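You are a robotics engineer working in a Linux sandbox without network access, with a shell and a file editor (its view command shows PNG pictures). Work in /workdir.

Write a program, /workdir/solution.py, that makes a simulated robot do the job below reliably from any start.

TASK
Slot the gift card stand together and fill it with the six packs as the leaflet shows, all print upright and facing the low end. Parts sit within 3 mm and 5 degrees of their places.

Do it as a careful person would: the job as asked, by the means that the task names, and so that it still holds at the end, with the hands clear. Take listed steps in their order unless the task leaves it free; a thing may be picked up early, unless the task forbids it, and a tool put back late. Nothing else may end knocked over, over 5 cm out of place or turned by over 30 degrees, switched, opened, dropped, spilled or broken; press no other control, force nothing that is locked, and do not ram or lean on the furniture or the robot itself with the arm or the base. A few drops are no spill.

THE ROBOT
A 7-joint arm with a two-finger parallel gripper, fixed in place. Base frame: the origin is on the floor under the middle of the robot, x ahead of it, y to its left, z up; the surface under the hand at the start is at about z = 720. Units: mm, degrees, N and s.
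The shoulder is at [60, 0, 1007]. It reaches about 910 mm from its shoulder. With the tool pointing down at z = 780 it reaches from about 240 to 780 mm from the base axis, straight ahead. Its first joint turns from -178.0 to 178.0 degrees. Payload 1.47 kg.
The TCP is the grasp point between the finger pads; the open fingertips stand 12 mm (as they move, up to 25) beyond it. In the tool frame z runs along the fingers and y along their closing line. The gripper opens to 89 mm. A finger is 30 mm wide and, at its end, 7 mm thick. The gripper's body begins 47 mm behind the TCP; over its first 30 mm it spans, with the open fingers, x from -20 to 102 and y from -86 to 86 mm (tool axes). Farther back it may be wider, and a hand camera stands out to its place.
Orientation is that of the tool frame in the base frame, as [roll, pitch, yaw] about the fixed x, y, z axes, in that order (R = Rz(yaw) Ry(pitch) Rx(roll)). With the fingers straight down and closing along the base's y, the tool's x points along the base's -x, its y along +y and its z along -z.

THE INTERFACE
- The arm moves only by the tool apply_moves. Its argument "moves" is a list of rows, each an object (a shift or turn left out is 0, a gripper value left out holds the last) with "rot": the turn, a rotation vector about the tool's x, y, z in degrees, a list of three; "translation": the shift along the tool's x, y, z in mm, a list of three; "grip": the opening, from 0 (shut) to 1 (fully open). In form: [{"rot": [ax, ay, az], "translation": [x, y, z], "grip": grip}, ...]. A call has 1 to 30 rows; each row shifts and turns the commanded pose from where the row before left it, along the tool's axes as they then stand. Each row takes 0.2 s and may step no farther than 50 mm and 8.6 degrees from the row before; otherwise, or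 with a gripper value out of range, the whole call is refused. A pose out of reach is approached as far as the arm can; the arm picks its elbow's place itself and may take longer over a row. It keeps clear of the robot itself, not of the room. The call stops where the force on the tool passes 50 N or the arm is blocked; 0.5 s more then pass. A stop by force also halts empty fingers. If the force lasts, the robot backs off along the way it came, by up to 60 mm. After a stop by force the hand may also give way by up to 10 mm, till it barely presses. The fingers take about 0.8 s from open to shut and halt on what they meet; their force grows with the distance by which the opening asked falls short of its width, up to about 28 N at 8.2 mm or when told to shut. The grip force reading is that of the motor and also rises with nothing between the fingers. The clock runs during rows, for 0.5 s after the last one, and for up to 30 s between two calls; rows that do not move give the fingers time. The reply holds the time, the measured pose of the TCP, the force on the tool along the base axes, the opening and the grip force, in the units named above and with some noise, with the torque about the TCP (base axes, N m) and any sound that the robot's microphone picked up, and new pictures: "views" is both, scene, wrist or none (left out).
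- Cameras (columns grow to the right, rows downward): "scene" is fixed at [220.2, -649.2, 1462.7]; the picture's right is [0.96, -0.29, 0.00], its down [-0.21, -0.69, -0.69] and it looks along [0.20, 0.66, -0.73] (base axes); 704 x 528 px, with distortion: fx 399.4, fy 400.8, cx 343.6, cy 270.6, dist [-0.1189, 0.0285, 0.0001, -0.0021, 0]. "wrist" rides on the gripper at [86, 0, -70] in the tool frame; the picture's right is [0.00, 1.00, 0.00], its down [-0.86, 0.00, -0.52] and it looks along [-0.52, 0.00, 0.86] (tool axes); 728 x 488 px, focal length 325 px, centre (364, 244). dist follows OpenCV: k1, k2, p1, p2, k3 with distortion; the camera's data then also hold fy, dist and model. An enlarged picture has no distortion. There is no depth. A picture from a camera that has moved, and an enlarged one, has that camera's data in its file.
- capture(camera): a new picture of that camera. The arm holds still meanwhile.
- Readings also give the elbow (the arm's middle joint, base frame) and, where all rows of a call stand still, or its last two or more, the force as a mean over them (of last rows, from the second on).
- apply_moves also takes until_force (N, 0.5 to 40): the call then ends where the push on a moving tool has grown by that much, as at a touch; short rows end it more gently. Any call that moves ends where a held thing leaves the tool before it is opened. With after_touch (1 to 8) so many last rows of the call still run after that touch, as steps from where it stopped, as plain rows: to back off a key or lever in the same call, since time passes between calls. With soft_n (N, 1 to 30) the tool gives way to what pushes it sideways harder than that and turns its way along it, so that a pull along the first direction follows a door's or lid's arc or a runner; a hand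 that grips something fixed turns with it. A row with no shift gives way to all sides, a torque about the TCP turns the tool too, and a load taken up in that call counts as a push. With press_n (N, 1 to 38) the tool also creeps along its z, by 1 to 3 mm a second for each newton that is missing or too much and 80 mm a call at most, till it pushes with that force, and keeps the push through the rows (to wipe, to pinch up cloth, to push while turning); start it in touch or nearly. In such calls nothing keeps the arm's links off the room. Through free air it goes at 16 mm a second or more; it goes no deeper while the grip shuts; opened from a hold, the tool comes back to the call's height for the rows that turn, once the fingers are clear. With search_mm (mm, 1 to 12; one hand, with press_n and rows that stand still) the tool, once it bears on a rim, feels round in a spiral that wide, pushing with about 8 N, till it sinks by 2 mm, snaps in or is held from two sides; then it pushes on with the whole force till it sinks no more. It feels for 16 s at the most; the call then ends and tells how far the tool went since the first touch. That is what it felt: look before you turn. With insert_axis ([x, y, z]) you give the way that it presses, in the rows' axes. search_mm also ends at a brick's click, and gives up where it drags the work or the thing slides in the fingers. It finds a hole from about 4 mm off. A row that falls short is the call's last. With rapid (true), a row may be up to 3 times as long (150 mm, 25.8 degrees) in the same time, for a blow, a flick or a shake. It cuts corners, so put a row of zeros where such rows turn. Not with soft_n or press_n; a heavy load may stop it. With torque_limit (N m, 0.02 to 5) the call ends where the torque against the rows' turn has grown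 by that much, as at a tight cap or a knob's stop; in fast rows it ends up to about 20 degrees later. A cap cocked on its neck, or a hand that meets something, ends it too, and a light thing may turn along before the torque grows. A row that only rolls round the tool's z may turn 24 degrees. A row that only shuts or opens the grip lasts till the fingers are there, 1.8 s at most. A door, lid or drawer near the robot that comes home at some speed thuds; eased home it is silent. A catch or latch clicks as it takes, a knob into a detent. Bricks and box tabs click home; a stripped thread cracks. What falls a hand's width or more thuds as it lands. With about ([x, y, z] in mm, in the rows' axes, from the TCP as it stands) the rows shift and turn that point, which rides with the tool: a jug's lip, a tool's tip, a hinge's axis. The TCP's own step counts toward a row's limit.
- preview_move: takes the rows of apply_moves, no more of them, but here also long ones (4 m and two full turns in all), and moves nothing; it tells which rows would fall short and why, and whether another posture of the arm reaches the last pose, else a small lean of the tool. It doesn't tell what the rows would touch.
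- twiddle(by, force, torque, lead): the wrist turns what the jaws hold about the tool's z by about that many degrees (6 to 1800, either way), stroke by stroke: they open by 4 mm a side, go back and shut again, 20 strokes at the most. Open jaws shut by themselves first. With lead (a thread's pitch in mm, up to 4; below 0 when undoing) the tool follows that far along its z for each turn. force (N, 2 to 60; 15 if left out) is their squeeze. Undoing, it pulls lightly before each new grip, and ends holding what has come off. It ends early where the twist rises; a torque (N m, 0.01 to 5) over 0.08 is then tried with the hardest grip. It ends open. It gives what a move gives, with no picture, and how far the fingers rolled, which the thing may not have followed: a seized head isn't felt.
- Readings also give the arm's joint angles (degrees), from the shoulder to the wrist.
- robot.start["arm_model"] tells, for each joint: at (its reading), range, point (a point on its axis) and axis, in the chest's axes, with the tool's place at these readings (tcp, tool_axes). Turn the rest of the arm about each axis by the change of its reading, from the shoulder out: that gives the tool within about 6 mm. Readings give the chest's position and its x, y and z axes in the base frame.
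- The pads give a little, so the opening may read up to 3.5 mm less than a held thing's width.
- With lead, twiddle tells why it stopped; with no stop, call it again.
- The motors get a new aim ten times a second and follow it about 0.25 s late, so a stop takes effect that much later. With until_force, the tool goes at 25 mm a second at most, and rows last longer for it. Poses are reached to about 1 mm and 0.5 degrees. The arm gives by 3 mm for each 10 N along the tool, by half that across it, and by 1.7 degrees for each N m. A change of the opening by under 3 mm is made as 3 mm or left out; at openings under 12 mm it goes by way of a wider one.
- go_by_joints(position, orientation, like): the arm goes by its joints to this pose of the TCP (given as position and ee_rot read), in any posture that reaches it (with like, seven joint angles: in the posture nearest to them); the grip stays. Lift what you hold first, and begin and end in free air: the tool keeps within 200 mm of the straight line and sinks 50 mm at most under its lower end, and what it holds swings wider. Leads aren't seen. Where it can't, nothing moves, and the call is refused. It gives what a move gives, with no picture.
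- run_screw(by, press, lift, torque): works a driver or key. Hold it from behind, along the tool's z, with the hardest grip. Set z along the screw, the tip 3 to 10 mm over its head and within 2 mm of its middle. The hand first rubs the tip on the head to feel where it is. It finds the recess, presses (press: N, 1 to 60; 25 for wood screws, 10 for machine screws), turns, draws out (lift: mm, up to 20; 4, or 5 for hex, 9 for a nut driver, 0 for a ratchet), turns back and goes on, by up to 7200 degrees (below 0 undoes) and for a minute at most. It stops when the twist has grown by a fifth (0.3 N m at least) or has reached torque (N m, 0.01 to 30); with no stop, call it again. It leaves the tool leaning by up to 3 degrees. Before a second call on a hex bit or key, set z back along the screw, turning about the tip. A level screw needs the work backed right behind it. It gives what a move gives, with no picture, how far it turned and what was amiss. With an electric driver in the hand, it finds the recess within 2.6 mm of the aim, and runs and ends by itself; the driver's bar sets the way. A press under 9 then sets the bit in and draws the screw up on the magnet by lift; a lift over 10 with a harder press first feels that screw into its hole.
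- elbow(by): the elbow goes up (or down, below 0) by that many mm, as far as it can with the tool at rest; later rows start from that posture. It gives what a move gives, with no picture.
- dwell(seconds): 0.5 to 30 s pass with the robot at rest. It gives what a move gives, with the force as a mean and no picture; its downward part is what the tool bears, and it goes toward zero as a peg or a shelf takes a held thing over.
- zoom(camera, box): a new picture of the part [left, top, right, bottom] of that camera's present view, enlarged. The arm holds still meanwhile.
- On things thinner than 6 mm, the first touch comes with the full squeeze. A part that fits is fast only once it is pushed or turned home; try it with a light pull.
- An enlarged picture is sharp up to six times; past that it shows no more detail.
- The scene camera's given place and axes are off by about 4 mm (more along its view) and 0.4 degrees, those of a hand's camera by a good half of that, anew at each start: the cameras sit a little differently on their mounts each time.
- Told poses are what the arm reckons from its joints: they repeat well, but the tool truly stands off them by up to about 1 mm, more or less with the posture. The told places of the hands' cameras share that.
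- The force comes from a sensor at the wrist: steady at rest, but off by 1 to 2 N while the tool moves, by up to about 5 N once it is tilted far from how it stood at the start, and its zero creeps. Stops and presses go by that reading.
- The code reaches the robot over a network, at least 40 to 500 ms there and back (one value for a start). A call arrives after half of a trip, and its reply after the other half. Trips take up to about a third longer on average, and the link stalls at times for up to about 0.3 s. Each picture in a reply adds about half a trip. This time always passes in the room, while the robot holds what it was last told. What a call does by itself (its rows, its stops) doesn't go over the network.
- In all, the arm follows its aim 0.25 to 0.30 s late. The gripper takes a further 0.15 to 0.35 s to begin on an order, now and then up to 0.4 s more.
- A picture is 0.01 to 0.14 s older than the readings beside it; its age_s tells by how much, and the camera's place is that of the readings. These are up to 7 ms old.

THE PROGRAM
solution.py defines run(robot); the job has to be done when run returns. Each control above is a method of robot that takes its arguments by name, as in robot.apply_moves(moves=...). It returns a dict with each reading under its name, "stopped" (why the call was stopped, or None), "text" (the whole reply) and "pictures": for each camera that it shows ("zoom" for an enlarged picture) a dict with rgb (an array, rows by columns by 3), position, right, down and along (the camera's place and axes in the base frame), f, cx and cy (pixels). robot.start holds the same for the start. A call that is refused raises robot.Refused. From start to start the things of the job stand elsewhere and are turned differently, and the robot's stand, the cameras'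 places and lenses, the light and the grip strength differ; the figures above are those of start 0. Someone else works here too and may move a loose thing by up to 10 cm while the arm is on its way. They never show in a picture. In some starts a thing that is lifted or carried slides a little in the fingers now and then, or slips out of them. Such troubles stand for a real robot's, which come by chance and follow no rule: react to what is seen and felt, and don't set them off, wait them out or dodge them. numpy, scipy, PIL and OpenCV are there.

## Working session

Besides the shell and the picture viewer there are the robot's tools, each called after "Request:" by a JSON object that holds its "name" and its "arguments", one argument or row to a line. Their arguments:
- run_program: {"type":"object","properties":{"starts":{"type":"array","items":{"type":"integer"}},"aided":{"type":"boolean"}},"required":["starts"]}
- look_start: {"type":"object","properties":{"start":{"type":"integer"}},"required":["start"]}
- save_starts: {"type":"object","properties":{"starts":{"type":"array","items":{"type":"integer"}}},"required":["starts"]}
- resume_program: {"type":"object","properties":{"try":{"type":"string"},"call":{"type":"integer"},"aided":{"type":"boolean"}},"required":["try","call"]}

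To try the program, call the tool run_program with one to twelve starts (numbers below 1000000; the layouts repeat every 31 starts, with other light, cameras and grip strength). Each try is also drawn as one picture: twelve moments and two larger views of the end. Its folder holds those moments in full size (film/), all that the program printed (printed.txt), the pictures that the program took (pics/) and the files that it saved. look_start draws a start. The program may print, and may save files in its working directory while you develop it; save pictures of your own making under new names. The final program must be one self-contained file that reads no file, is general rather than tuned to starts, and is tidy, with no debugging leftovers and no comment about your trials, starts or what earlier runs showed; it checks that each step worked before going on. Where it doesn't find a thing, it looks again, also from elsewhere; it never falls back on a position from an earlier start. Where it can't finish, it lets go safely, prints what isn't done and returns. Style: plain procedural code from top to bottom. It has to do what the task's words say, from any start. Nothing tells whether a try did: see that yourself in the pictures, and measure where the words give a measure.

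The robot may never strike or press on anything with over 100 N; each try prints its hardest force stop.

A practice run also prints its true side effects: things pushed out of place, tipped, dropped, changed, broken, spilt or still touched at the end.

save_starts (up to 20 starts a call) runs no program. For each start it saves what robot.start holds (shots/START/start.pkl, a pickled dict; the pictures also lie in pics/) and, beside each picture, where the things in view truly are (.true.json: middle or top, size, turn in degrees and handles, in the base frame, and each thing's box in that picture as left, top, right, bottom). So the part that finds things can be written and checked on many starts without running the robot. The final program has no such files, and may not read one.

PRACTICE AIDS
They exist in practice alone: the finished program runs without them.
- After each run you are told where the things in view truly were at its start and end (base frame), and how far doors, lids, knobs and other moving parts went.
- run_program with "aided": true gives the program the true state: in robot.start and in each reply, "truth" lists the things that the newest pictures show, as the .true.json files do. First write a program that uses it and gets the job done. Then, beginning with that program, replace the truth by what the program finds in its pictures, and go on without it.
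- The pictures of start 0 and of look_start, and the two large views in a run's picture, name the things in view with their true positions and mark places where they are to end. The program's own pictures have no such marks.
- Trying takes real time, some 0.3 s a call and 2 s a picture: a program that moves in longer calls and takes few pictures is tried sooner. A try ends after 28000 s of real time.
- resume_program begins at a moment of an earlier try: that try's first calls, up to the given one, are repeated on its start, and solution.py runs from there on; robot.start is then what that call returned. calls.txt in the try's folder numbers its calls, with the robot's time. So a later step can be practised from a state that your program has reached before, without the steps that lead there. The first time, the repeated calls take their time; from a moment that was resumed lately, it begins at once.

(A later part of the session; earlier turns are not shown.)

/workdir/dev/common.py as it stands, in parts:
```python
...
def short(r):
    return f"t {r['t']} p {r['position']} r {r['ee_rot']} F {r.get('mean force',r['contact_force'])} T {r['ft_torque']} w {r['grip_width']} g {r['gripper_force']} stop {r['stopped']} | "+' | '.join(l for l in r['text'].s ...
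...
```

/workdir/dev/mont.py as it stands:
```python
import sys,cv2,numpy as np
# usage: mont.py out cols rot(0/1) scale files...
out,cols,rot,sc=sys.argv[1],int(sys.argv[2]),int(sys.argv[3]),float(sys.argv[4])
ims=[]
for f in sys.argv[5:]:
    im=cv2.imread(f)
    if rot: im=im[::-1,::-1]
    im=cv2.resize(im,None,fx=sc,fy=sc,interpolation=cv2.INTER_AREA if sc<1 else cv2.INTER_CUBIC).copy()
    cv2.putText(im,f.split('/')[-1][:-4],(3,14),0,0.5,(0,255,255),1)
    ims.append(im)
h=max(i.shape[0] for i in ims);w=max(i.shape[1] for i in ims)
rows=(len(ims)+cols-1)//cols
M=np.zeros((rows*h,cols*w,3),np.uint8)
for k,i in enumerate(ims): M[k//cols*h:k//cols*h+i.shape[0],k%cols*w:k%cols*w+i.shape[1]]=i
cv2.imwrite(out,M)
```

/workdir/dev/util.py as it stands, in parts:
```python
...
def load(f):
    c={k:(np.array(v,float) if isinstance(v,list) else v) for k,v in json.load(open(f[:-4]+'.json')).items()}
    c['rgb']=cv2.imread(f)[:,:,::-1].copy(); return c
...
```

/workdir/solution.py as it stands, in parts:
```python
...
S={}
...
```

View /workdir/dev/a.png

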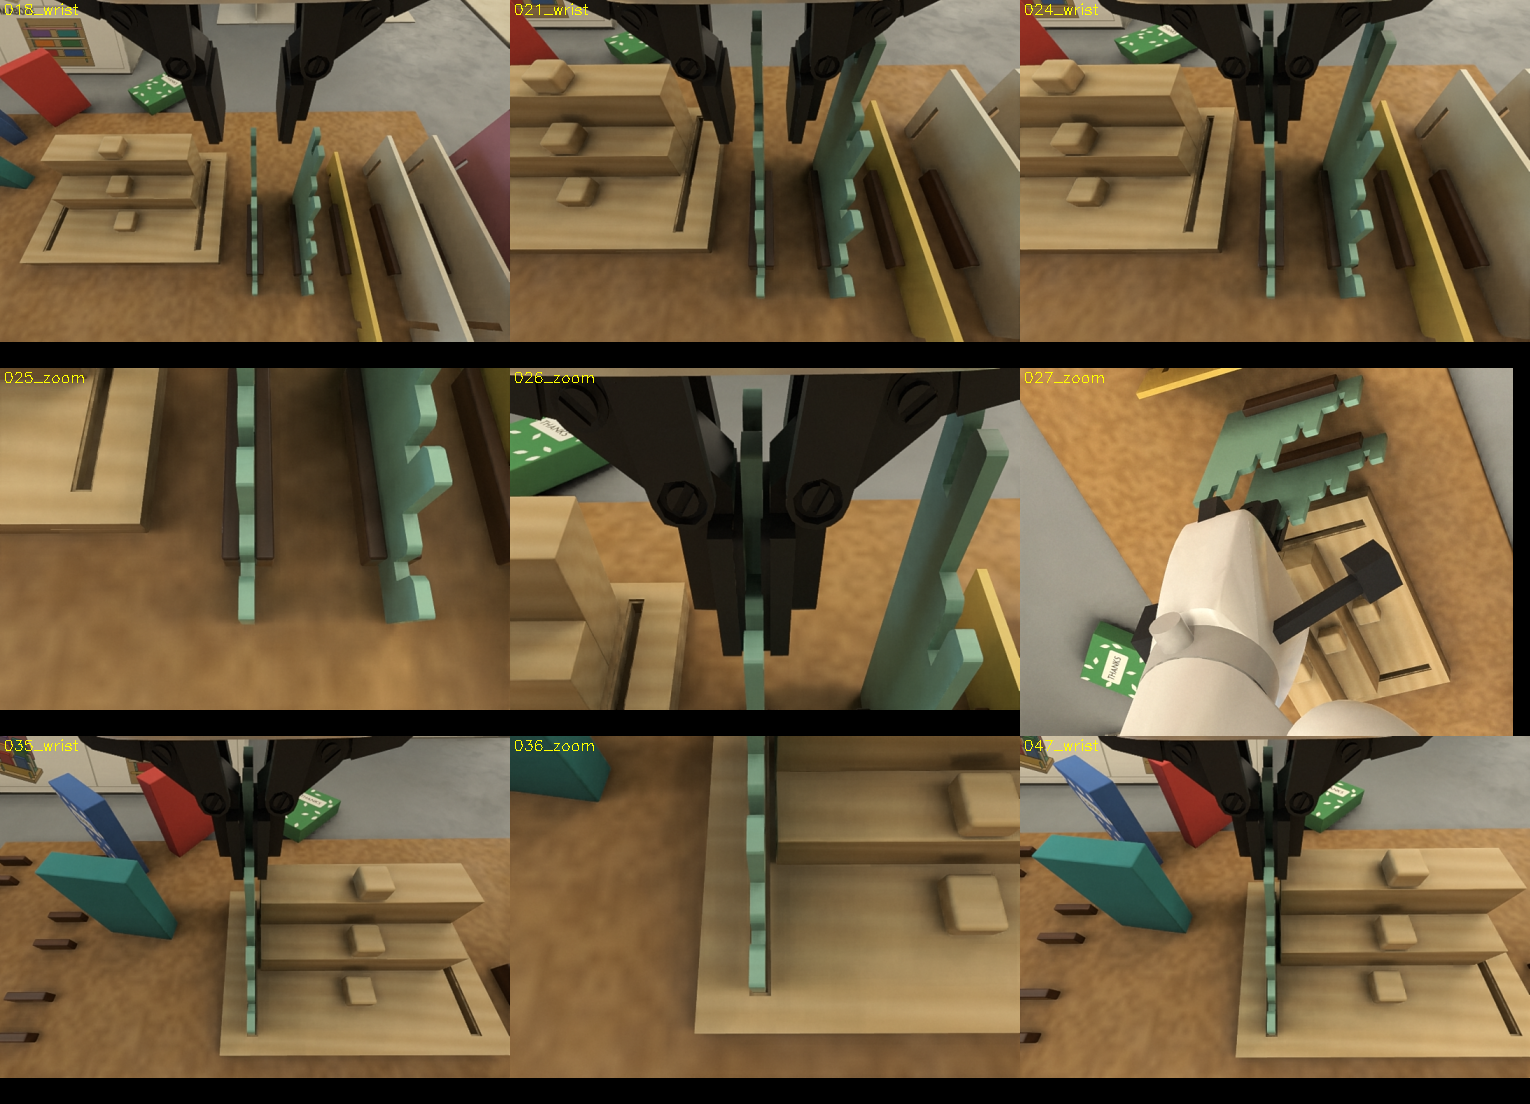

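View /workdir/runs/010_start5/film.png

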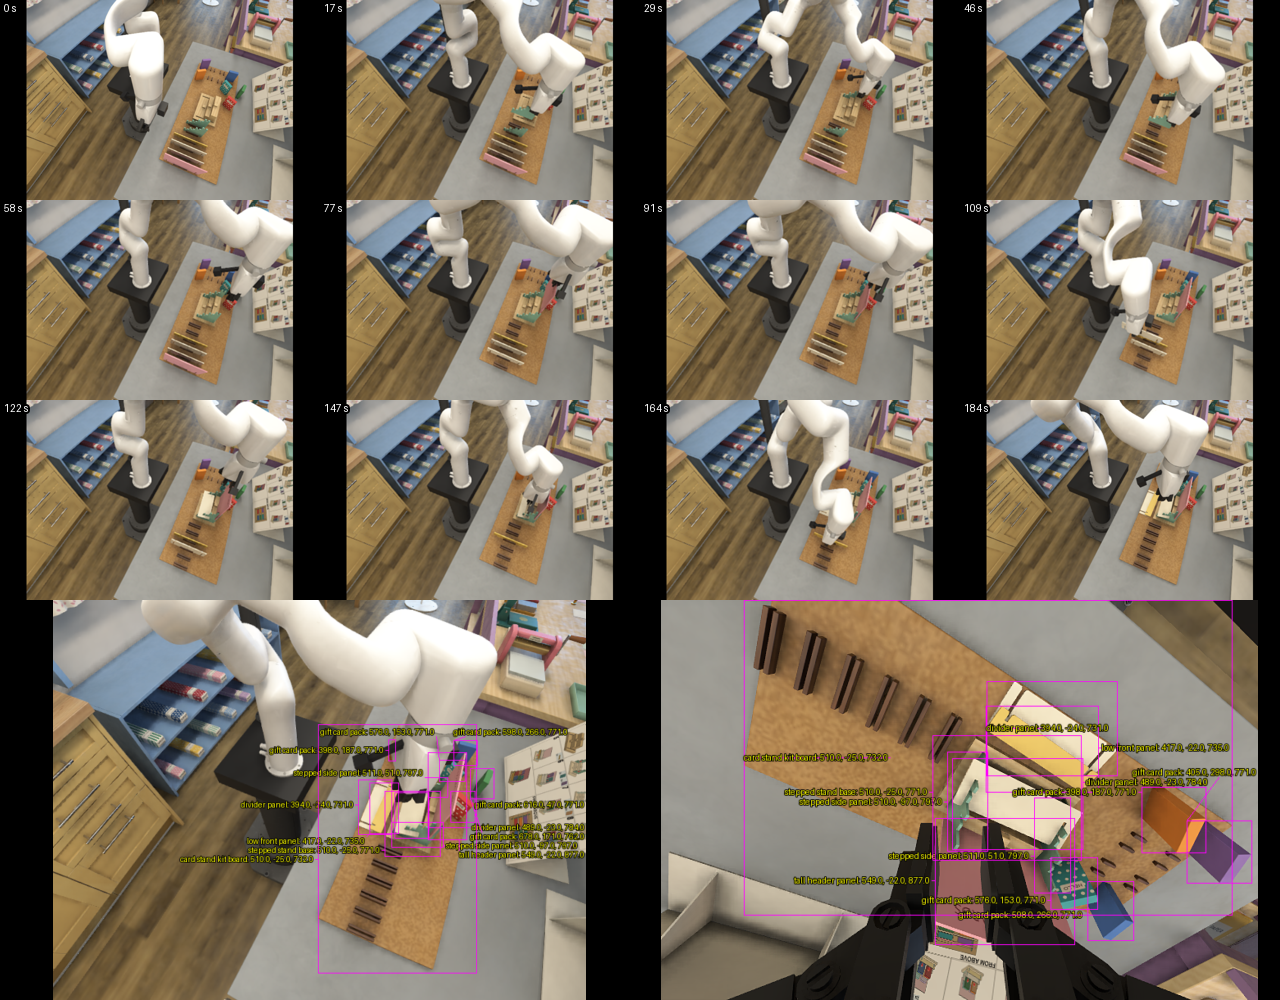

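```bash
mkdir -p /workdir/src && cd /workdir/src && cat > a_geom.py <<'EOF'
"""Slots the gift card stand together and fills it with the six packs.

Every thing is a set of boxes with a pose. The wrist camera finds the poses by
fitting the boxes' edges to its pictures, and every move is checked against them.
Lengths are in mm and angles in degrees.
"""
from itertools import product
from types import SimpleNamespace

import cv2
import numpy as np
from numpy.linalg import inv, norm
from scipy.spatial.transform import Rotation

state = SimpleNamespace()
world = {}


# ---------------------------------------------------------------- poses

def frame(at=(0, 0, 0), turn=(0, 0, 0)):
    pose = np.eye(4)
    pose[:3, :3] = cv2.Rodrigues(np.radians(np.array(turn, float)))[0]
    pose[:3, 3] = at
    return pose


def shift(x, y, z):
    return frame((x, y, z))


def rot_x(angle):
    return frame(turn=(angle, 0, 0))


def rot_y(angle):
    return frame(turn=(0, angle, 0))


def rot_z(angle):
    return frame(turn=(0, 0, angle))


def apply(pose, points):
    return np.asarray(points, float) @ pose[:3, :3].T + pose[:3, 3]


def turn_of(pose):
    return Rotation.from_matrix(pose[..., :3, :3]).as_rotvec(degrees=True)


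def heading(vector):
    return np.degrees(np.arctan2(vector[1], vector[0]))


def wrap(angle):
    return (angle + 180) % 360 - 180


def between(start, end, step=10.0, turn=4.0):
    """Poses on the straight way from start to end, without start."""
    change = inv(start) @ end
    spin = turn_of(change)
    count = int(max(1, np.ceil(norm(change[:3, 3]) / step), np.ceil(norm(spin) / turn)))
    return [start @ frame(change[:3, 3] * k / count, spin * k / count) for k in range(1, count + 1)]


def box(x, y, z):
    """A box from its three ranges; a single number stands for plus and minus that much."""
    return np.array([sorted(r) if np.ndim(r) else (-r, r) for r in (x, y, z)], float).T


EOF
cat > c_arm.py <<'EOF'
# ---------------------------------------------------------------- arm and hand

CAMERA = np.array([[0, -0.855, -0.518, 86], [1, 0, 0, 0], [0, -0.518, 0.855, -70], [0, 0, 0, 1]])
JOINT_LOW = np.array([-165, -100, -170, 25, -165, 15, -165])
JOINT_HIGH = np.array([165, 105, 170, 142, 165, 165, 165])


def tip_length(opening):
    """How far the fingertips stand beyond the TCP."""
    return np.sqrt(55 ** 2 - (opening / 2 - 9) ** 2) - 30


def hand_boxes(opening):
    tip, gap = tip_length(opening), opening / 2
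    elbow = np.interp(opening, (0, 25, 58, 89), (53, 64, 78, 87))
    boxes = []
    for side in (-1, 1):
        boxes += [box(16, (side * gap, side * (gap + 7)), (tip - 41, tip)),
                  box(8, (side * (gap + 7), side * (gap + 15)), (tip - 41, tip - 8)),
                  box(14, (side * (gap + 5), side * (gap + 24)), (tip - 62, tip - 36)),
                  box(8, (side * (gap + 20), side * elbow), (-95, tip - 52))]
    return np.array(boxes + [
        box(24, 52, (-75, -47)), box(37, 52, (-150, -75)), box((-58, -32), 28, (-122, -82)),
        box((73, 112), 15, (-102, -64)), box((36, 80), 8, (-132, -85)), box(40, (-56, 40), (-292, -150))])


def forward(joints):
    """Tool poses, joint points and joint axes for rows of joint angles."""
    model = state.arm
    joints = np.atleast_2d(joints)
    pose = np.tile(state.chest, (len(joints), 1, 1))
    points, axes = [], []
    for k in range(7):
        axis, point = np.array(model["axis"][k]), np.array(model["point"][k])
        axis = axis / norm(axis)
        points.append(pose[:, :3, :3] @ point + pose[:, :3, 3])
        axes.append(pose[:, :3, :3] @ axis)
        angle = np.radians(joints[:, k] - model["at"][k])[:, None, None]
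        cross = np.cross(np.eye(3), axis)
        step = np.tile(np.eye(4), (len(joints), 1, 1))
        step[:, :3, :3] += np.sin(angle) * cross + (1 - np.cos(angle)) * (cross @ cross)
        step[:, :3, 3] = point - step[:, :3, :3] @ point
        pose = pose @ step
    tool = shift(*model["tcp"])
    tool[:3, :3] = np.array(model["tool_axes"]).T
    return pose @ tool, np.stack(points, 1), np.stack(axes, 1)


def inverse(poses):
    """Elbow-up joint angles that come nearest to each pose, and whether they reach it."""
    poses = np.reshape(poses, (-1, 4, 4))
    wrist = poses[:, :3, 3] - 247 * poses[:, :3, 2] - state.shoulder
    joints = np.tile([0.0, 0, 0, 90, 0, 90, 0], (len(poses), 1))
    joints[:, 0] = heading(wrist.T)
    start = forward(joints)[0]
    local = np.einsum("nji,njk->nik", start[:, :3, :3], poses[:, :3, :3])
    joints[:, 6] = heading((local[:, 0, 0] + local[:, 1, 1], local[:, 1, 0] - local[:, 0, 1]))
    for _ in range(30):
        now, points, axes = forward(joints)
        spin = Rotation.from_matrix(poses[:, :3, :3] @ now[:, :3, :3].transpose(0, 2, 1)).as_rotvec()
        error = np.hstack([poses[:, :3, 3] - now[:, :3, 3], 400 * spin])
        if abs(error).max() < 0.05:
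            break
        slope = np.concatenate([np.cross(axes, now[:, None, :3, 3] - points), 400 * axes], 2)
        slope[:, 2] = 0
        pull = np.linalg.solve(slope.transpose(0, 2, 1) @ slope + 100 * np.eye(6), error[..., None])
        change = np.degrees(slope @ pull)[..., 0]
        joints += change / np.maximum(1, abs(change).max(1, keepdims=True) / 20)
        joints[:, :6] = np.clip(joints[:, :6], JOINT_LOW[:6], JOINT_HIGH[:6])
    joints[:, 6] = wrap(joints[:, 6])
    return joints, (abs(error).max(1) < 0.5) & (abs(joints[:, 6]) < JOINT_HIGH[6])


def solids(pose, boxes):
    """Boxes placed in the room: centres, axes and half sizes."""
    return (apply(pose, boxes.mean(1)), np.broadcast_to(pose[:3, :3], (len(boxes), 3, 3)),
            (boxes[:, 1] - boxes[:, 0]) / 2)


def joined(groups):
    return tuple(np.concatenate(part) for part in zip(*groups))


def obstacles(without=()):
    return joined([solids(thing.pose, thing.boxes) for name, thing in world.items()
                   if name not in without and thing is not state.held and thing.pose is not None])


def gap_between(first, second):
    """A lower bound on the distance between two sets of solids, below zero where they overlap."""
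    (centre_a, axes_a, half_a), (centre_b, axes_b, half_b) = first, second
    apart = centre_b[None] - centre_a[:, None]
    near = norm(np.maximum(abs(np.einsum("abi,bij->abj", apart, axes_b)) - half_b, 0), axis=2)
    a, b = np.nonzero(near - norm(half_a, axis=1)[:, None] < 40)
    if not len(a):
        return 40.0
    dir_a, dir_b = axes_a[a].transpose(0, 2, 1), axes_b[b].transpose(0, 2, 1)
    crossed = np.cross(dir_a[:, :, None], dir_b[:, None]).reshape(-1, 9, 3)
    length = norm(crossed, axis=2, keepdims=True)
    lines = np.concatenate([dir_a, dir_b, np.where(length > 0.01, crossed / (length + 1e-9), dir_a[:, :1])], 1)
    reach = abs(lines @ axes_a[a]) @ half_a[a][..., None] + abs(lines @ axes_b[b]) @ half_b[b][..., None]
    return min(40.0, (abs(lines @ apart[a, b][..., None]) - reach).max(1).min())


def arm_solids(joints):
    """The wrist and the forearm at each row of joint angles."""
    _, points, axes = forward(joints)
    groups = []
    for point, axis in zip(points, axes):
        pose = shift(*point[5])
        pose[:3, :3] = np.c_[np.cross(axis[5], axis[4]), axis[5], axis[4]]
        groups.append(solids(pose, box(60, 85, (-330, 55))[None]))
    return groups


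def clearance(poses, opening, others, load=None):
    """The least room for hand, arm and load at these tool poses; None where one is out of reach."""
    joints, reached = inverse(poses)
    if not reached.all() or abs(np.diff(joints, axis=0)).max(initial=0) > 60:
        return None
    return room_along(poses, joints, opening, others, load)


def room_along(poses, joints, opening, others, load=None):
    hand = hand_boxes(opening)
    groups = [solids(pose, hand) for pose in poses] + arm_solids(joints)
    if load:
        groups += [solids(pose @ load.in_hand, load.boxes) for pose in poses]
    return gap_between(joined(groups), others)


# ---------------------------------------------------------------- moving

def note(reading):
    state.reading = reading
    state.tool = shift(*reading["position"])
    state.tool[:3, :3] = Rotation.from_euler("xyz", reading["ee_rot"], degrees=True).as_matrix()
    if state.held:
        state.held.pose = state.tool @ state.held.in_hand


def follow(poses, **options):
    """Takes the tool through the poses, one row each. False where it was stopped or fell short."""
    poses = [state.tool] + list(poses)
    changes = [inv(a) @ b for a, b in zip(poses, poses[1:])]
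    rows = [{"translation": change[:3, 3].tolist(), "rot": turn_of(change).tolist()} for change in changes]
    rows.append({})
    for first in range(0, len(rows), 30):
        note(state.robot.apply_moves(moves=rows[first:first + 30], **options))
        if state.reading["stopped"]:
            return False
    return norm(state.tool[:3, 3] - poses[-1][:3, 3]) < 6


def slide(goal, step=10.0, **options):
    return follow(between(state.tool, goal, step), **options)


def set_opening(opening):
    note(state.robot.apply_moves(moves=[{"grip": opening / 89}, {}]))
    state.opening = opening


def route(start, goal, opening, load=None, others=None):
    """Tool poses that lead from start over all things to goal, or None."""
    others = others or obstacles()
    ends, reached = inverse([start, goal])
    if not reached[1]:
        return None
    needed = min(20, *(room_along([pose], [joints], opening, others, load) - 1.5
                       for pose, joints in zip((start, goal), ends)))
    for height in np.arange(0, 420, 35) + min(start[2, 3], goal[2, 3]):
        vias = inverse([shift(0, 0, max(0, height - pose[2, 3])) @ pose for pose in (start, goal)])[0]
        vias[:, 6] = np.clip(ends[:, 6] + wrap(vias[:, 6] - ends[:, 6]), -170, 170)
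        corners = [ends[0], *vias, ends[1]]
        joints = np.vstack([np.linspace(a, b, int(abs(b - a).max() / 2) + 2)[1:] for a, b in zip(corners, corners[1:])])
        poses = forward(joints)[0]
        if room_along(poses, joints, opening, others, load) >= needed:
            return list(poses)
    return None


def travel(goal):
    """Moves clear of all things to the goal. False where there is no way or the arm was stopped."""
    poses = route(state.tool, goal, state.opening, state.held)
    if poses is None:
        return False
    rows = [state.tool]
    for pose in poses[:-1] + [goal]:
        change = inv(rows[-1]) @ pose
        if pose is goal or norm(change[:3, 3]) > 16 or norm(turn_of(change)) > 4:
            rows += between(rows[-1], pose, 45, 8.4)
    return follow(rows[1:])


EOF
cat > /workdir/dev/build.py <<'EOF'
import sys
# build.py out part1 part2 ...
out=sys.argv[1]
open(out,'w').write(''.join(open(f).read() for f in sys.argv[2:]).rstrip()+'\n')
EOF
cd /workdir; python3 dev/mont.py dev/a.png 2 1 0.9 runs/004_start0/pics/0{02,12,15,18}_wrist.png; python3 - <<'EOF'
import pickle
for s in range(0,31,3):
    d=pickle.load(open(f'/workdir/shots/{s}/start.pkl','rb')); print(s,d['position'],d['ee_rot'],d['joint angles'],d['chest position'],d['pictures']['wrist']['f'],'dist' in d['pictures']['wrist'])
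EOF
```

```text
0 [348.4, 139.8, 1072.6] [-180.0, 0.0, -180.0] [60.5, -35.0, -25.0, 127.5, -14.1, 85.0, -139.1] [-0.0, -0.0, 1007.2] 324.9 False
3 [391.6, -205.7, 1052.7] [180.0, 0.1, 180.0] [-40.1, -17.5, 7.1, 120.6, 2.2, 76.7, 146.2] [0.2, 0.0, 1006.9] 324.9 False
6 [309.2, 387.2, 988.0] [-180.0, 0.0, -180.0] [55.9, -2.4, 1.4, 116.2, 0.1, 66.2, -122.8] [-0.3, -0.2, 1007.2] 324.9 False
9 [173.8, 502.0, 1052.3] [180.0, 0.0, -180.0] [77.2, 7.0, 0.1, 94.5, 0.0, 78.5, -102.7] [0.1, -0.1, 1007.0] 324.9 False
12 [481.5, -42.4, 1050.0] [-179.9, 0.1, 179.9] [82.0, -41.2, -64.4, 112.4, -36.6, 88.7, -154.4] [0.0, -0.0, 1007.1] 324.9 False
15 [458.0, -64.6, 1073.6] [179.9, -0.1, 179.8] [-95.1, -44.0, 59.0, 111.9, 36.6, 93.8, 137.9] [0.1, 0.0, 1007.1] 324.9 False
18 [166.4, 377.9, 987.8] [-180.0, 0.0, 180.0] [75.1, -15.5, -0.7, 129.6, -0.2, 65.9, -105.5] [-0.1, 0.1, 1007.0] 324.9 False
21 [228.9, 437.3, 1024.4] [180.0, 0.0, 180.0] [68.1, -1.9, 0.8, 109.6, 0.0, 72.2, -111.1] [0.0, -0.1, 1006.9] 324.9 False
24 [49.1, 488.9, 1020.2] [-179.9, 0.0, -180.0] [90.7, 2.2, 0.6, 105.6, 0.0, 72.3, -88.7] [0.0, -0.0, 1007.1] 324.9 False
27 [459.3, -58.4, 1091.6] [-180.0, 0.0, -179.9] [-95.3, -43.5, 58.3, 108.7, 36.1, 96.3, 138.8] [-0.1, -0.1, 1007.1] 324.9 False
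30 [261.9, 453.8, 1033.3] [180.0, 0.0, -180.0] [65.8, 3.4, 0.2, 102.0, 0.0, 74.6, -113.9] [0.1, -0.1, 1006.9] 324.9 False
```

View /workdir/dev/a.png

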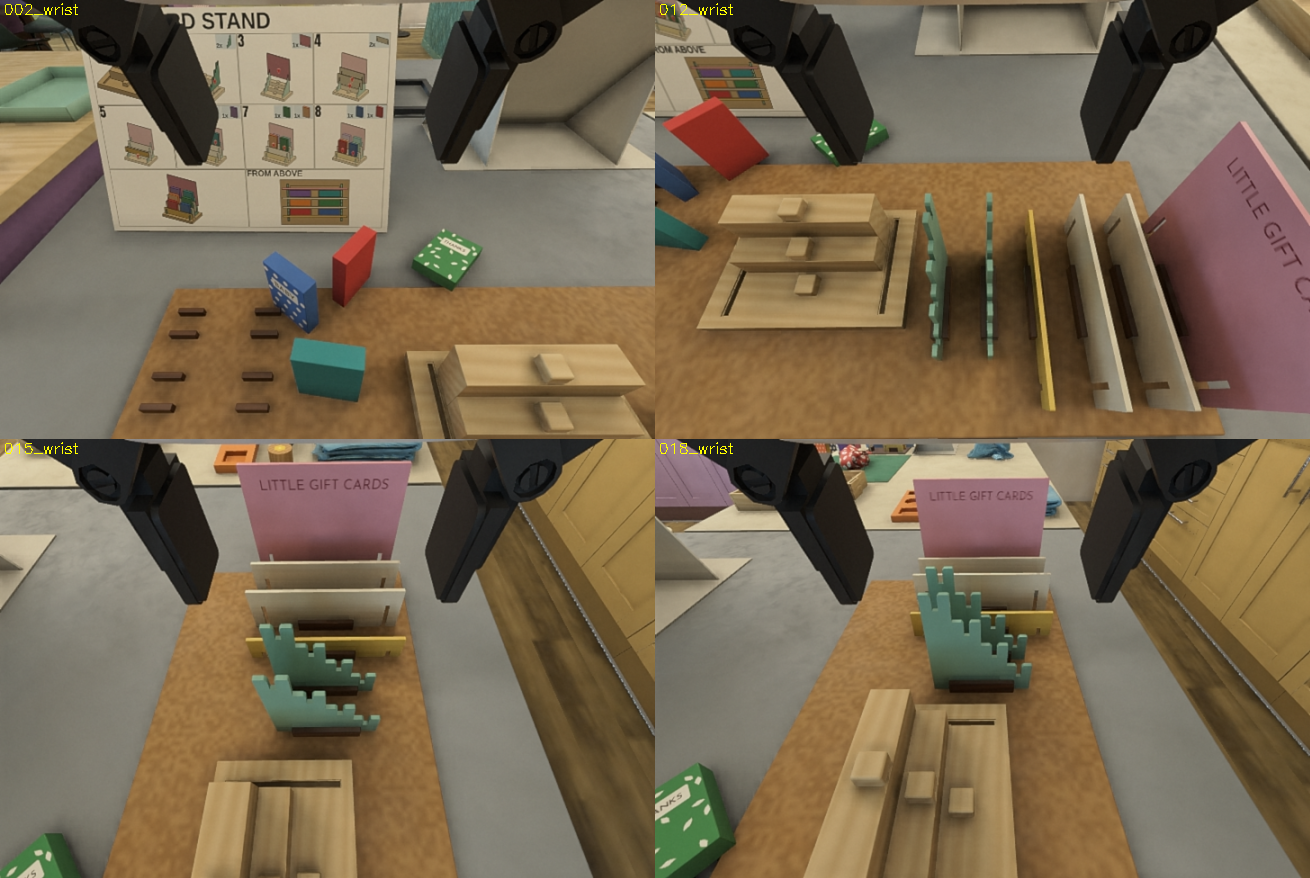

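```bash
cd /workdir/src && cat > b_parts.py <<'EOF'
# ---------------------------------------------------------------- the things

def thing(kind, boxes, edges, pose=None):
    return SimpleNamespace(kind=kind, boxes=np.array(boxes), edges=np.array(edges, float), pose=pose, in_hand=None)


def box_edges(corners, bottom=True):
    """The edges of a box as pairs of points."""
    edges = []
    for axis, first, second in product(range(3), range(2), range(2)):
        ends = corners.copy()
        ends[:, (axis + 1) % 3] = corners[first, (axis + 1) % 3]
        ends[:, (axis + 2) % 3] = corners[second, (axis + 2) % 3]
        if bottom or ends[1, 2] > corners[0, 2]:
            edges.append(ends)
    return edges


def block(kind, corners, pose=None):
    return thing(kind, [corners], box_edges(corners), pose)


def panel(kind, columns):
    """A 4 mm panel made of columns (left, right, bottom, top); x runs along it and z up from its foot."""
    outline = [(x, top) for left, right, _, top in columns for x in (left, right)]
    outline += [(x, bottom) for left, right, bottom, _ in columns[::-1] for x in (right, left)]
    outline = [a for a, b in zip(outline, outline[1:] + outline[:1]) if a != b]
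    edges = []
    for before, (x, z), after in zip(outline[-1:] + outline, outline, outline[1:] + outline[:1]):
        edges += [[(x, y, z), (after[0], y, after[1])] for y in (-2, 2)]
        if before[0] != after[0] and before[1] != after[1]:
            edges.append([(x, -2, z), (x, 2, z)])
    return thing(kind, [box(column[:2], 2, column[2:]) for column in columns], edges)


def side_panel():
    columns = []
    for x, top in ((-39, 36), (-13, 64), (13, 92), (39, 120)):
        columns += [(x - 13, x - 2.5, 0, top), (x - 2.5, x + 2.5, 0, top - 16), (x + 2.5, x + 13, 0, top)]
    return panel("side", columns)


def cross_panel(kind, height, slot):
    cuts = (-90, -76.5, -71.5, 71.5, 76.5, 90)
    return panel(kind, [(cuts[k], cuts[k + 1], slot * (k % 2), height) for k in range(5)])


def stand_base():
    boxes = [box(95, 64, (-16, 0)), box(68, (-10.3, 15.7), (0, 28)), box(68, (15.7, 47), (0, 56))]
    boxes += [box(9, (y - 9, y + 9), (z, z + 12)) for y, z in ((-26, 0), (0, 28), (26, 56))]
    edges = [edge for corners in boxes for edge in box_edges(corners, bottom=False)]
    for x in (-74, 74):
        edges += box_edges(box((x - 3.4, x + 3.4), 53.5, (0, 0.01)), bottom=False)
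    return thing("base", boxes, [edge for edge in edges if norm(edge[1] - edge[0]) > 1])


EOF
cat > x_collect.py <<'EOF'
def view_pose(target, azimuth, pitch, distance):
    pose = rot_z(azimuth) @ rot_y(180 + 23 - pitch)
    ray = apply(rot_z(azimuth) @ rot_y(-pitch), (0, 0, -distance))
    pose[:3, 3] = np.asarray(target) - ray - pose[:3, :3] @ CAMERA[:3, 3]
    return pose

def jump(goal):
    joints = inverse(goal)[0][0]
    note(state.robot.go_by_joints(position=goal[:3, 3].tolist(), like=joints.tolist(),
         orientation=Rotation.from_matrix(goal[:3, :3]).as_euler("xyz", degrees=True).tolist()))

def log(tag, goal):
    r = state.reading; e = inv(goal) @ state.tool
    print(tag, 't', r['t'], 'q', np.round(r['joint angles']).astype(int).tolist(), 'plan', inverse(goal)[0][0].round().astype(int).tolist(), 'err', e[:3,3].round(1), turn_of(e).round(1), r['stopped'] or '', 'REACH' if 'out of reach' in r['text'] else '')

def run(robot):
    import pickle
    state.robot = robot; state.arm = robot.start['arm_model']; state.held = None; state.opening = 89
    state.chest = shift(*robot.start['chest position']); state.shoulder = apply(state.chest, state.arm['point'][0])
    note(robot.start)
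    T = robot.start['truth']; P = [t for t in T if 'panel' in t['name']]
    yaw = P[0]['yaw']; side = [t for t in P if 'side' in t['name']]
    kit = shift(*np.mean([t['centre'] for t in side], 0)[:2], 745) @ rot_z(yaw) @ shift(-153, 40, 0)
    world['all'] = block('x', box(600, (-300, 600), (-50, 80)), kit)
    world['leaf'] = block('x', box((-520, 0), (230, 500), (0, 245)), kit)
    world['head'] = block('x', box((350, 370), (-130, 50), (0, 140)), kit)
    slide(shift(0, 0, 1120 - state.tool[2, 3]) @ state.tool, 30)
    out = []
    def shot(tag, k=0):
        r = robot.capture(camera='wrist'); c = r['pictures']['wrist']
        out.append((tag, state.tool, {a: b for a, b in c.items() if a != 'rgb'}, r['truth']))
        if k: robot.zoom(camera='wrist', box=[364 - 364 // k, 198 - 244 // k, 364 + 364 // k, 198 + 244 // k])
    for i, az in enumerate((-10, 40)):
        g = view_pose(apply(shift(60, 0, 0) @ rot_z(az), (560, 0, 720)), az, 20, 640)
        jump(g) if i == 0 else travel(g)
        log('over', g); shot('over')
    robot.capture(camera='scene')
    def view(tag, p, da, pitch, d, k):
        p = apply(kit, p); g = view_pose(p, heading(p - state.shoulder) + da, pitch, d)
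        ok = travel(g); log(tag + str(ok), g); shot(tag, k)
    for da, pitch, d in ((0, 0, 290), (-75, 25, 290), (0, 45, 290), (75, 25, 290)):
        view('base', (0, 0, 20), da, pitch, d, 2)
    for u, da in ((-130, 45), (-330, 45), (-330, -45), (-130, -45)):
        view('packs', (u, 30, 0), da, 25, 420, 0)
    for tag, g in (('rack', kit @ shift(300, -140, 130) @ rot_z(-90) @ rot_y(240)), ('plus', kit @ shift(110, 0, 150) @ rot_y(240)),
                   ('rack', kit @ shift(300, -140, 130) @ rot_z(-90) @ rot_y(240)), ('minus', kit @ shift(-110, 0, 170) @ rot_z(180) @ rot_y(240)),
                   ('home', kit @ shift(0, -50, 250) @ rot_z(90) @ rot_y(180))):
        ok = travel(g); log(tag + str(ok), g)
    pickle.dump((kit, out), open('views.pkl', 'wb'))
EOF
cd /workdir; python3 dev/build.py solution.py src/a_geom.py src/b_parts.py src/c_arm.py src/x_collect.py
cat > dev/fake.py <<'EOF'
# kinematic stand-in for quick checks of the planner code
import pickle,numpy as np,json,time
from scipy.spatial.transform import Rotation as Rot
class Refused(Exception): pass
class Robot:
    Refused=Refused
    def __init__(s,n):
        s.start=pickle.load(open(f'/workdir/shots/{n}/start.pkl','rb'))
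        th={}
        for c in ('scene','wrist'):
            for t in json.load(open(f'/workdir/shots/{n}/pics/000_{c}.true.json'))['things']: th[(t['name'],tuple(t['centre']))]=t
        s.start['truth']=list(th.values()); s.p=np.array(s.start['position']); s.R=Rot.from_euler('xyz',s.start['ee_rot'],degrees=True).as_matrix(); s.t=0;s.w=89
    def r(s):
        d=dict(s.start); d.update(position=list(s.p),ee_rot=list(Rot.from_matrix(s.R).as_euler('xyz',degrees=True)),t=round(s.t,1),text='',grip_width=s.w); return d
    def apply_moves(s,moves,**k):
        assert 1<=len(moves)<=30
        for m in moves:
            tr=np.array(m.get('translation',[0,0,0.]));ro=np.array(m.get('rot',[0,0,0.]))
            assert np.linalg.norm(tr)<=50 and np.linalg.norm(ro)<=8.6
            s.p=s.p+s.R@tr; s.R=s.R@Rot.from_rotvec(ro,degrees=True).as_matrix(); s.t+=0.2
            if 'grip' in m: s.w=m['grip']*89
        return s.r()
    def go_by_joints(s,position,orientation,like):
        s.p=np.array(position); s.R=Rot.from_euler('xyz',orientation,degrees=True).as_matrix(); return s.r()
    def capture(s,camera): return s.r()
    def zoom(s,camera,box): return s.r()
EOF
cd dev; python3 - <<'EOF'
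import sys,time; sys.path.insert(0,'..')
import solution as S, fake
for n in (0,10):
    t=time.time(); S.run(fake.Robot(n)); print(time.time()-t)
EOF
```

```text
over t 0.6 q [60, -35, -25, 128, -14, 85, -139] plan [-10, 4, 0, 64, 0, 115, 180] err [-0. -0.  0.] [-0. -0. -0.]  
over t 0.6 q [60, -35, -25, 128, -14, 85, -139] plan [40, 4, 0, 64, 0, 115, 180] err [ 151.  -324.3    7.9] [-2.6 -0.  49.9]  
baseFalse t 0.6 q [60, -35, -25, 128, -14, 85, -139] plan [-21, 35, 0, 69, 0, 100, 180] err [ 223.3   82.6 -220.3] [  2.5 -19.9 -11. ]  
baseTrue t 10.2 q [60, -35, -25, 128, -14, 85, -139] plan [-16, 1, 0, 117, -2, 62, -99] err [-0. -0. -0.] [ 0. -0. -0.]  
baseFalse t 10.2 q [60, -35, -25, 128, -14, 85, -139] plan [-21, -38, 0, 142, 0, 35, -180] err [-92.5  33.   12. ] [15.7 17.  73.7]  
baseTrue t 20.6 q [60, -35, -25, 128, -14, 85, -139] plan [-26, 1, 0, 117, 2, 62, 99] err [-0. -0. -0.] [ 0. -0.  0.]  
packsTrue t 22.4 q [60, -35, -25, 128, -14, 85, -139] plan [-15, -12, 0, 115, 2, 76, 125] err [-0.  0. -0.] [ 0. -0. -0.]  
packsTrue t 24.0 q [60, -35, -25, 128, -14, 85, -139] plan [9, -8, 0, 110, 2, 76, 126] err [-0. -0.  0.] [ 0. -0.  0.]  
packsTrue t 37.0 q [60, -35, -25, 128, -14, 85, -139] plan [27, -8, 0, 110, -2, 76, -126] err [-0.  0. -0.] [-0.  0. -0.]  
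packsTrue t 38.6 q [60, -35, -25, 128, -14, 85, -139] plan [4, -12, 0, 115, -2, 76, -125] err [-0. -0.  0.] [ 0. -0.  0.]  
rackTrue t 44.6 q [60, -35, -25, 128, -14, 85, -139] plan [-74, 22, 0, 118, 81, 57, -133] err [-0.  0.  0.] [ 0. -0.  0.]  
plusTrue t 48.4 q [60, -35, -25, 128, -14, 85, -139] plan [-50, 56, 0, 57, 38, 114, -139] err [-0.  0.  0.] [-0. -0. -0.]  
rackTrue t 52.2 q [60, -35, -25, 128, -14, 85, -139] plan [-74, 22, 0, 118, 81, 57, -133] err [0. 0. 0.] [ 0. -0.  0.]  
minusTrue t 62.0 q [60, -35, -25, 128, -14, 85, -139] plan [17, 14, 0, 122, -57, 79, 137] err [-0.  0.  0.] [-0.  0. -0.]  
homeTrue t 65.2 q [60, -35, -25, 128, -14, 85, -139] plan [-24, -7, 0, 120, 0, 67, 156] err [ 0. -0.  0.] [-0. -0. -0.]  
0.38884711265563965
over t 0.6 q [68, -19, 2, 120, 1, 79, -110] plan [-10, 4, 0, 64, 0, 115, -180] err [-0. -0.  0.] [-0. -0. -0.]  
over t 0.6 q [68, -19, 2, 120, 1, 79, -110] plan [40, 4, 0, 64, 0, 115, 180] err [ 151.  -324.3    7.9] [-2.6 -0.  49.9]  
baseFalse t 0.6 q [68, -19, 2, 120, 1, 79, -110] plan [27, 105, 0, 25, 0, 165, -180] err [ 399.3 -255.5 -145.6] [ -8.4 -19.3  36.4]  
baseTrue t 4.8 q [68, -19, 2, 120, 1, 79, -110] plan [31, 23, 0, 88, -2, 69, -100] err [ 0.  0. -0.] [-0.  0. -0.]  
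baseFalse t 4.8 q [68, -19, 2, 120, 1, 79, -110] plan [27, -5, 0, 136, 0, 27, 180] err [-92.5  33.   12. ] [15.7 17.  73.7]  
baseTrue t 15.2 q [68, -19, 2, 120, 1, 79, -110] plan [23, 23, 0, 88, 2, 69, 100] err [-0. -0. -0.] [-0. -0.  0.]  
packsTrue t 17.0 q [68, -19, 2, 120, 1, 79, -110] plan [33, 11, 0, 88, 2, 79, 127] err [-0. -0. -0.] [ 0. -0. -0.]  
packsTrue t 19.4 q [68, -19, 2, 120, 1, 79, -110] plan [52, 15, 0, 84, 2, 80, 128] err [-0.  0.  0.] [-0.  0.  0.]  
packsTrue t 32.6 q [68, -19, 2, 120, 1, 79, -110] plan [66, 15, 0, 84, -2, 80, -128] err [-0.  0.  0.] [ 0. -0. -0.]  
packsTrue t 35.0 q [68, -19, 2, 120, 1, 79, -110] plan [47, 11, 0, 88, -2, 79, -127] err [-0. -0. -0.] [-0. -0.  0.]  
rackTrue t 41.0 q [68, -19, 2, 120, 1, 79, -110] plan [-16, 30, 0, 106, 87, 49, -128] err [ 0.  0. -0.] [-0. -0.  0.]  
plusFalse t 41.0 q [68, -19, 2, 120, 1, 79, -110] plan [3, 105, 0, 25, 144, 88, 17] err [-112.3 -140.  -154.5] [-77.9  -0.   45. ]  
rackTrue t 41.4 q [68, -19, 2, 120, 1, 79, -110] plan [-16, 30, 0, 106, 87, 49, -128] err [-0. -0. -0.] [ 0. -0. -0.]  
minusTrue t 51.4 q [68, -19, 2, 120, 1, 79, -110] plan [58, 33, 0, 95, -59, 81, 128] err [ 0. -0.  0.] [-0. -0.  0.]  
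homeTrue t 54.8 q [68, -19, 2, 120, 1, 79, -110] plan [26, 14, 0, 94, 0, 71, 161] err [ 0. -0. -0.] [ 0. -0. -0.]  
0.3661308288574219
```

```bash
cd /workdir && python3 - <<'EOF'
import re
s=open('src/c_arm.py').read()
s=s.replace("""JOINT_LOW = np.array([-165, -100, -170, 25, -165, 15, -165])
JOINT_HIGH = np.array([165, 105, 170, 142, 165, 165, 165])""","""JOINT_LOW = np.array([-165, -100, -170, 36, -165, 15])
JOINT_HIGH = np.array([165, 105, 170, 160, 165, 165])""")
s=s.replace("""        joints[:, :6] = np.clip(joints[:, :6], JOINT_LOW[:6], JOINT_HIGH[:6])
    joints[:, 6] = wrap(joints[:, 6])
    return joints, (abs(error).max(1) < 0.5) & (abs(joints[:, 6]) < JOINT_HIGH[6])
""","""        joints[:, :6] = np.clip(joints[:, :6], JOINT_LOW, JOINT_HIGH)
    joints[:, 6] = wrap(joints[:, 6])
    return joints, (abs(error).max(1) < 0.5) & (abs(joints[:, 6]) < roll_limit(joints))


def roll_limit(joints):
    \"\"\"How far the hand can roll: a bent arm adds to the last joint's range by swinging its elbow.\"\"\"
    return np.interp(joints[..., 3], (45, 95), (168, 187))
""")
s=s.replace("abs(np.diff(joints, axis=0)).max(initial=0) > 60","abs(wrap(np.diff(joints, axis=0))).max(initial=0) > 60")
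s=s.replace("""    needed = min(20,""","""    if start is state.tool:
        ends[0, 6] = state.reading["joint angles"][6] + wrap(ends[0, 6] - state.reading["joint angles"][6])
    nearer = ends[0, 6] + wrap(ends[1, 6] - ends[0, 6])
    if abs(nearer) < roll_limit(ends[1]) - 3:
        ends[1, 6] = nearer
    needed = min(20,""")
s=s.replace("vias[:, 6] = np.clip(ends[:, 6] + wrap(vias[:, 6] - ends[:, 6]), -170, 170)","vias[:, 6] = ends[:, 6]")
open('src/c_arm.py','w').write(s)
s=open('src/x_collect.py').read()
s=s.replace("az, 20, 640)","az - 25, 20, 640)")
s=s.replace("""        jump(g) if""","""        jump(g) if""")
open('src/x_collect.py','w').write(s)
EOF
python3 dev/build.py solution.py src/a_geom.py src/b_parts.py src/c_arm.py src/x_collect.py; cd dev;  python3 - <<'EOF'
import sys,time; sys.path.insert(0,'..')
import solution as S, fake
for n in (10,):
    t=time.time(); S.run(fake.Robot(n)); print(time.time()-t)
EOF
```

```text
over t 0.6 q [68, -19, 2, 120, 1, 79, -110] plan [-3, 8, 0, 59, 2, 116, -148] err [-0.  0.  0.] [ 0. -0. -0.]  
over t 3.4 q [68, -19, 2, 120, 1, 79, -110] plan [47, 8, 0, 59, 2, 116, -148] err [-0.  0.  0.] [ 0. -0.  0.]  
baseFalse t 3.4 q [68, -19, 2, 120, 1, 79, -110] plan [27, 103, 0, 36, 0, 165, -180] err [ 330.3  153.4 -174.9] [ -2.7 -19.9  11.9]  
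baseTrue t 6.2 q [68, -19, 2, 120, 1, 79, -110] plan [31, 23, 0, 88, -2, 69, -100] err [ 0.  0. -0.] [-0. -0. -0.]  
baseTrue t 9.2 q [68, -19, 2, 120, 1, 79, -110] plan [27, -5, 0, 136, 0, 27, 180] err [ 0. -0. -0.] [ 0. -0.  0.]  
baseTrue t 23.6 q [68, -19, 2, 120, 1, 79, -110] plan [23, 23, 0, 88, 2, 69, 100] err [-0. -0. -0.] [-0. -0. -0.]  
packsTrue t 36.8 q [68, -19, 2, 120, 1, 79, -110] plan [33, 11, 0, 88, 2, 79, 127] err [-0. -0. -0.] [ 0. -0.  0.]  
packsTrue t 49.2 q [68, -19, 2, 120, 1, 79, -110] plan [52, 15, 0, 84, 2, 80, 128] err [0. 0. 0.] [-0.  0. -0.]  
packsTrue t 53.0 q [68, -19, 2, 120, 1, 79, -110] plan [66, 15, 0, 84, -2, 80, -128] err [-0.  0.  0.] [ 0. -0.  0.]  
packsTrue t 55.4 q [68, -19, 2, 120, 1, 79, -110] plan [47, 11, 0, 88, -2, 79, -127] err [ 0. -0.  0.] [-0.  0.  0.]  
rackTrue t 61.4 q [68, -19, 2, 120, 1, 79, -110] plan [-16, 30, 0, 106, 87, 49, -128] err [ 0. -0.  0.] [ 0.  0. -0.]  
plusFalse t 61.4 q [68, -19, 2, 120, 1, 79, -110] plan [-1, 105, 0, 36, 75, 141, -83] err [-112.3 -140.  -154.5] [-77.9   0.   45. ]  
rackTrue t 61.8 q [68, -19, 2, 120, 1, 79, -110] plan [-16, 30, 0, 106, 87, 49, -128] err [-0.  0. -0.] [ 0. -0.  0.]  
minusTrue t 72.6 q [68, -19, 2, 120, 1, 79, -110] plan [58, 33, 0, 95, -59, 81, 128] err [-0.  0.  0.] [ 0. -0. -0.]  
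homeTrue t 92.6 q [68, -19, 2, 120, 1, 79, -110] plan [26, 14, 0, 94, 0, 71, 161] err [-0. -0.  0.] [0. 0. 0.]  
0.533653736114502
```

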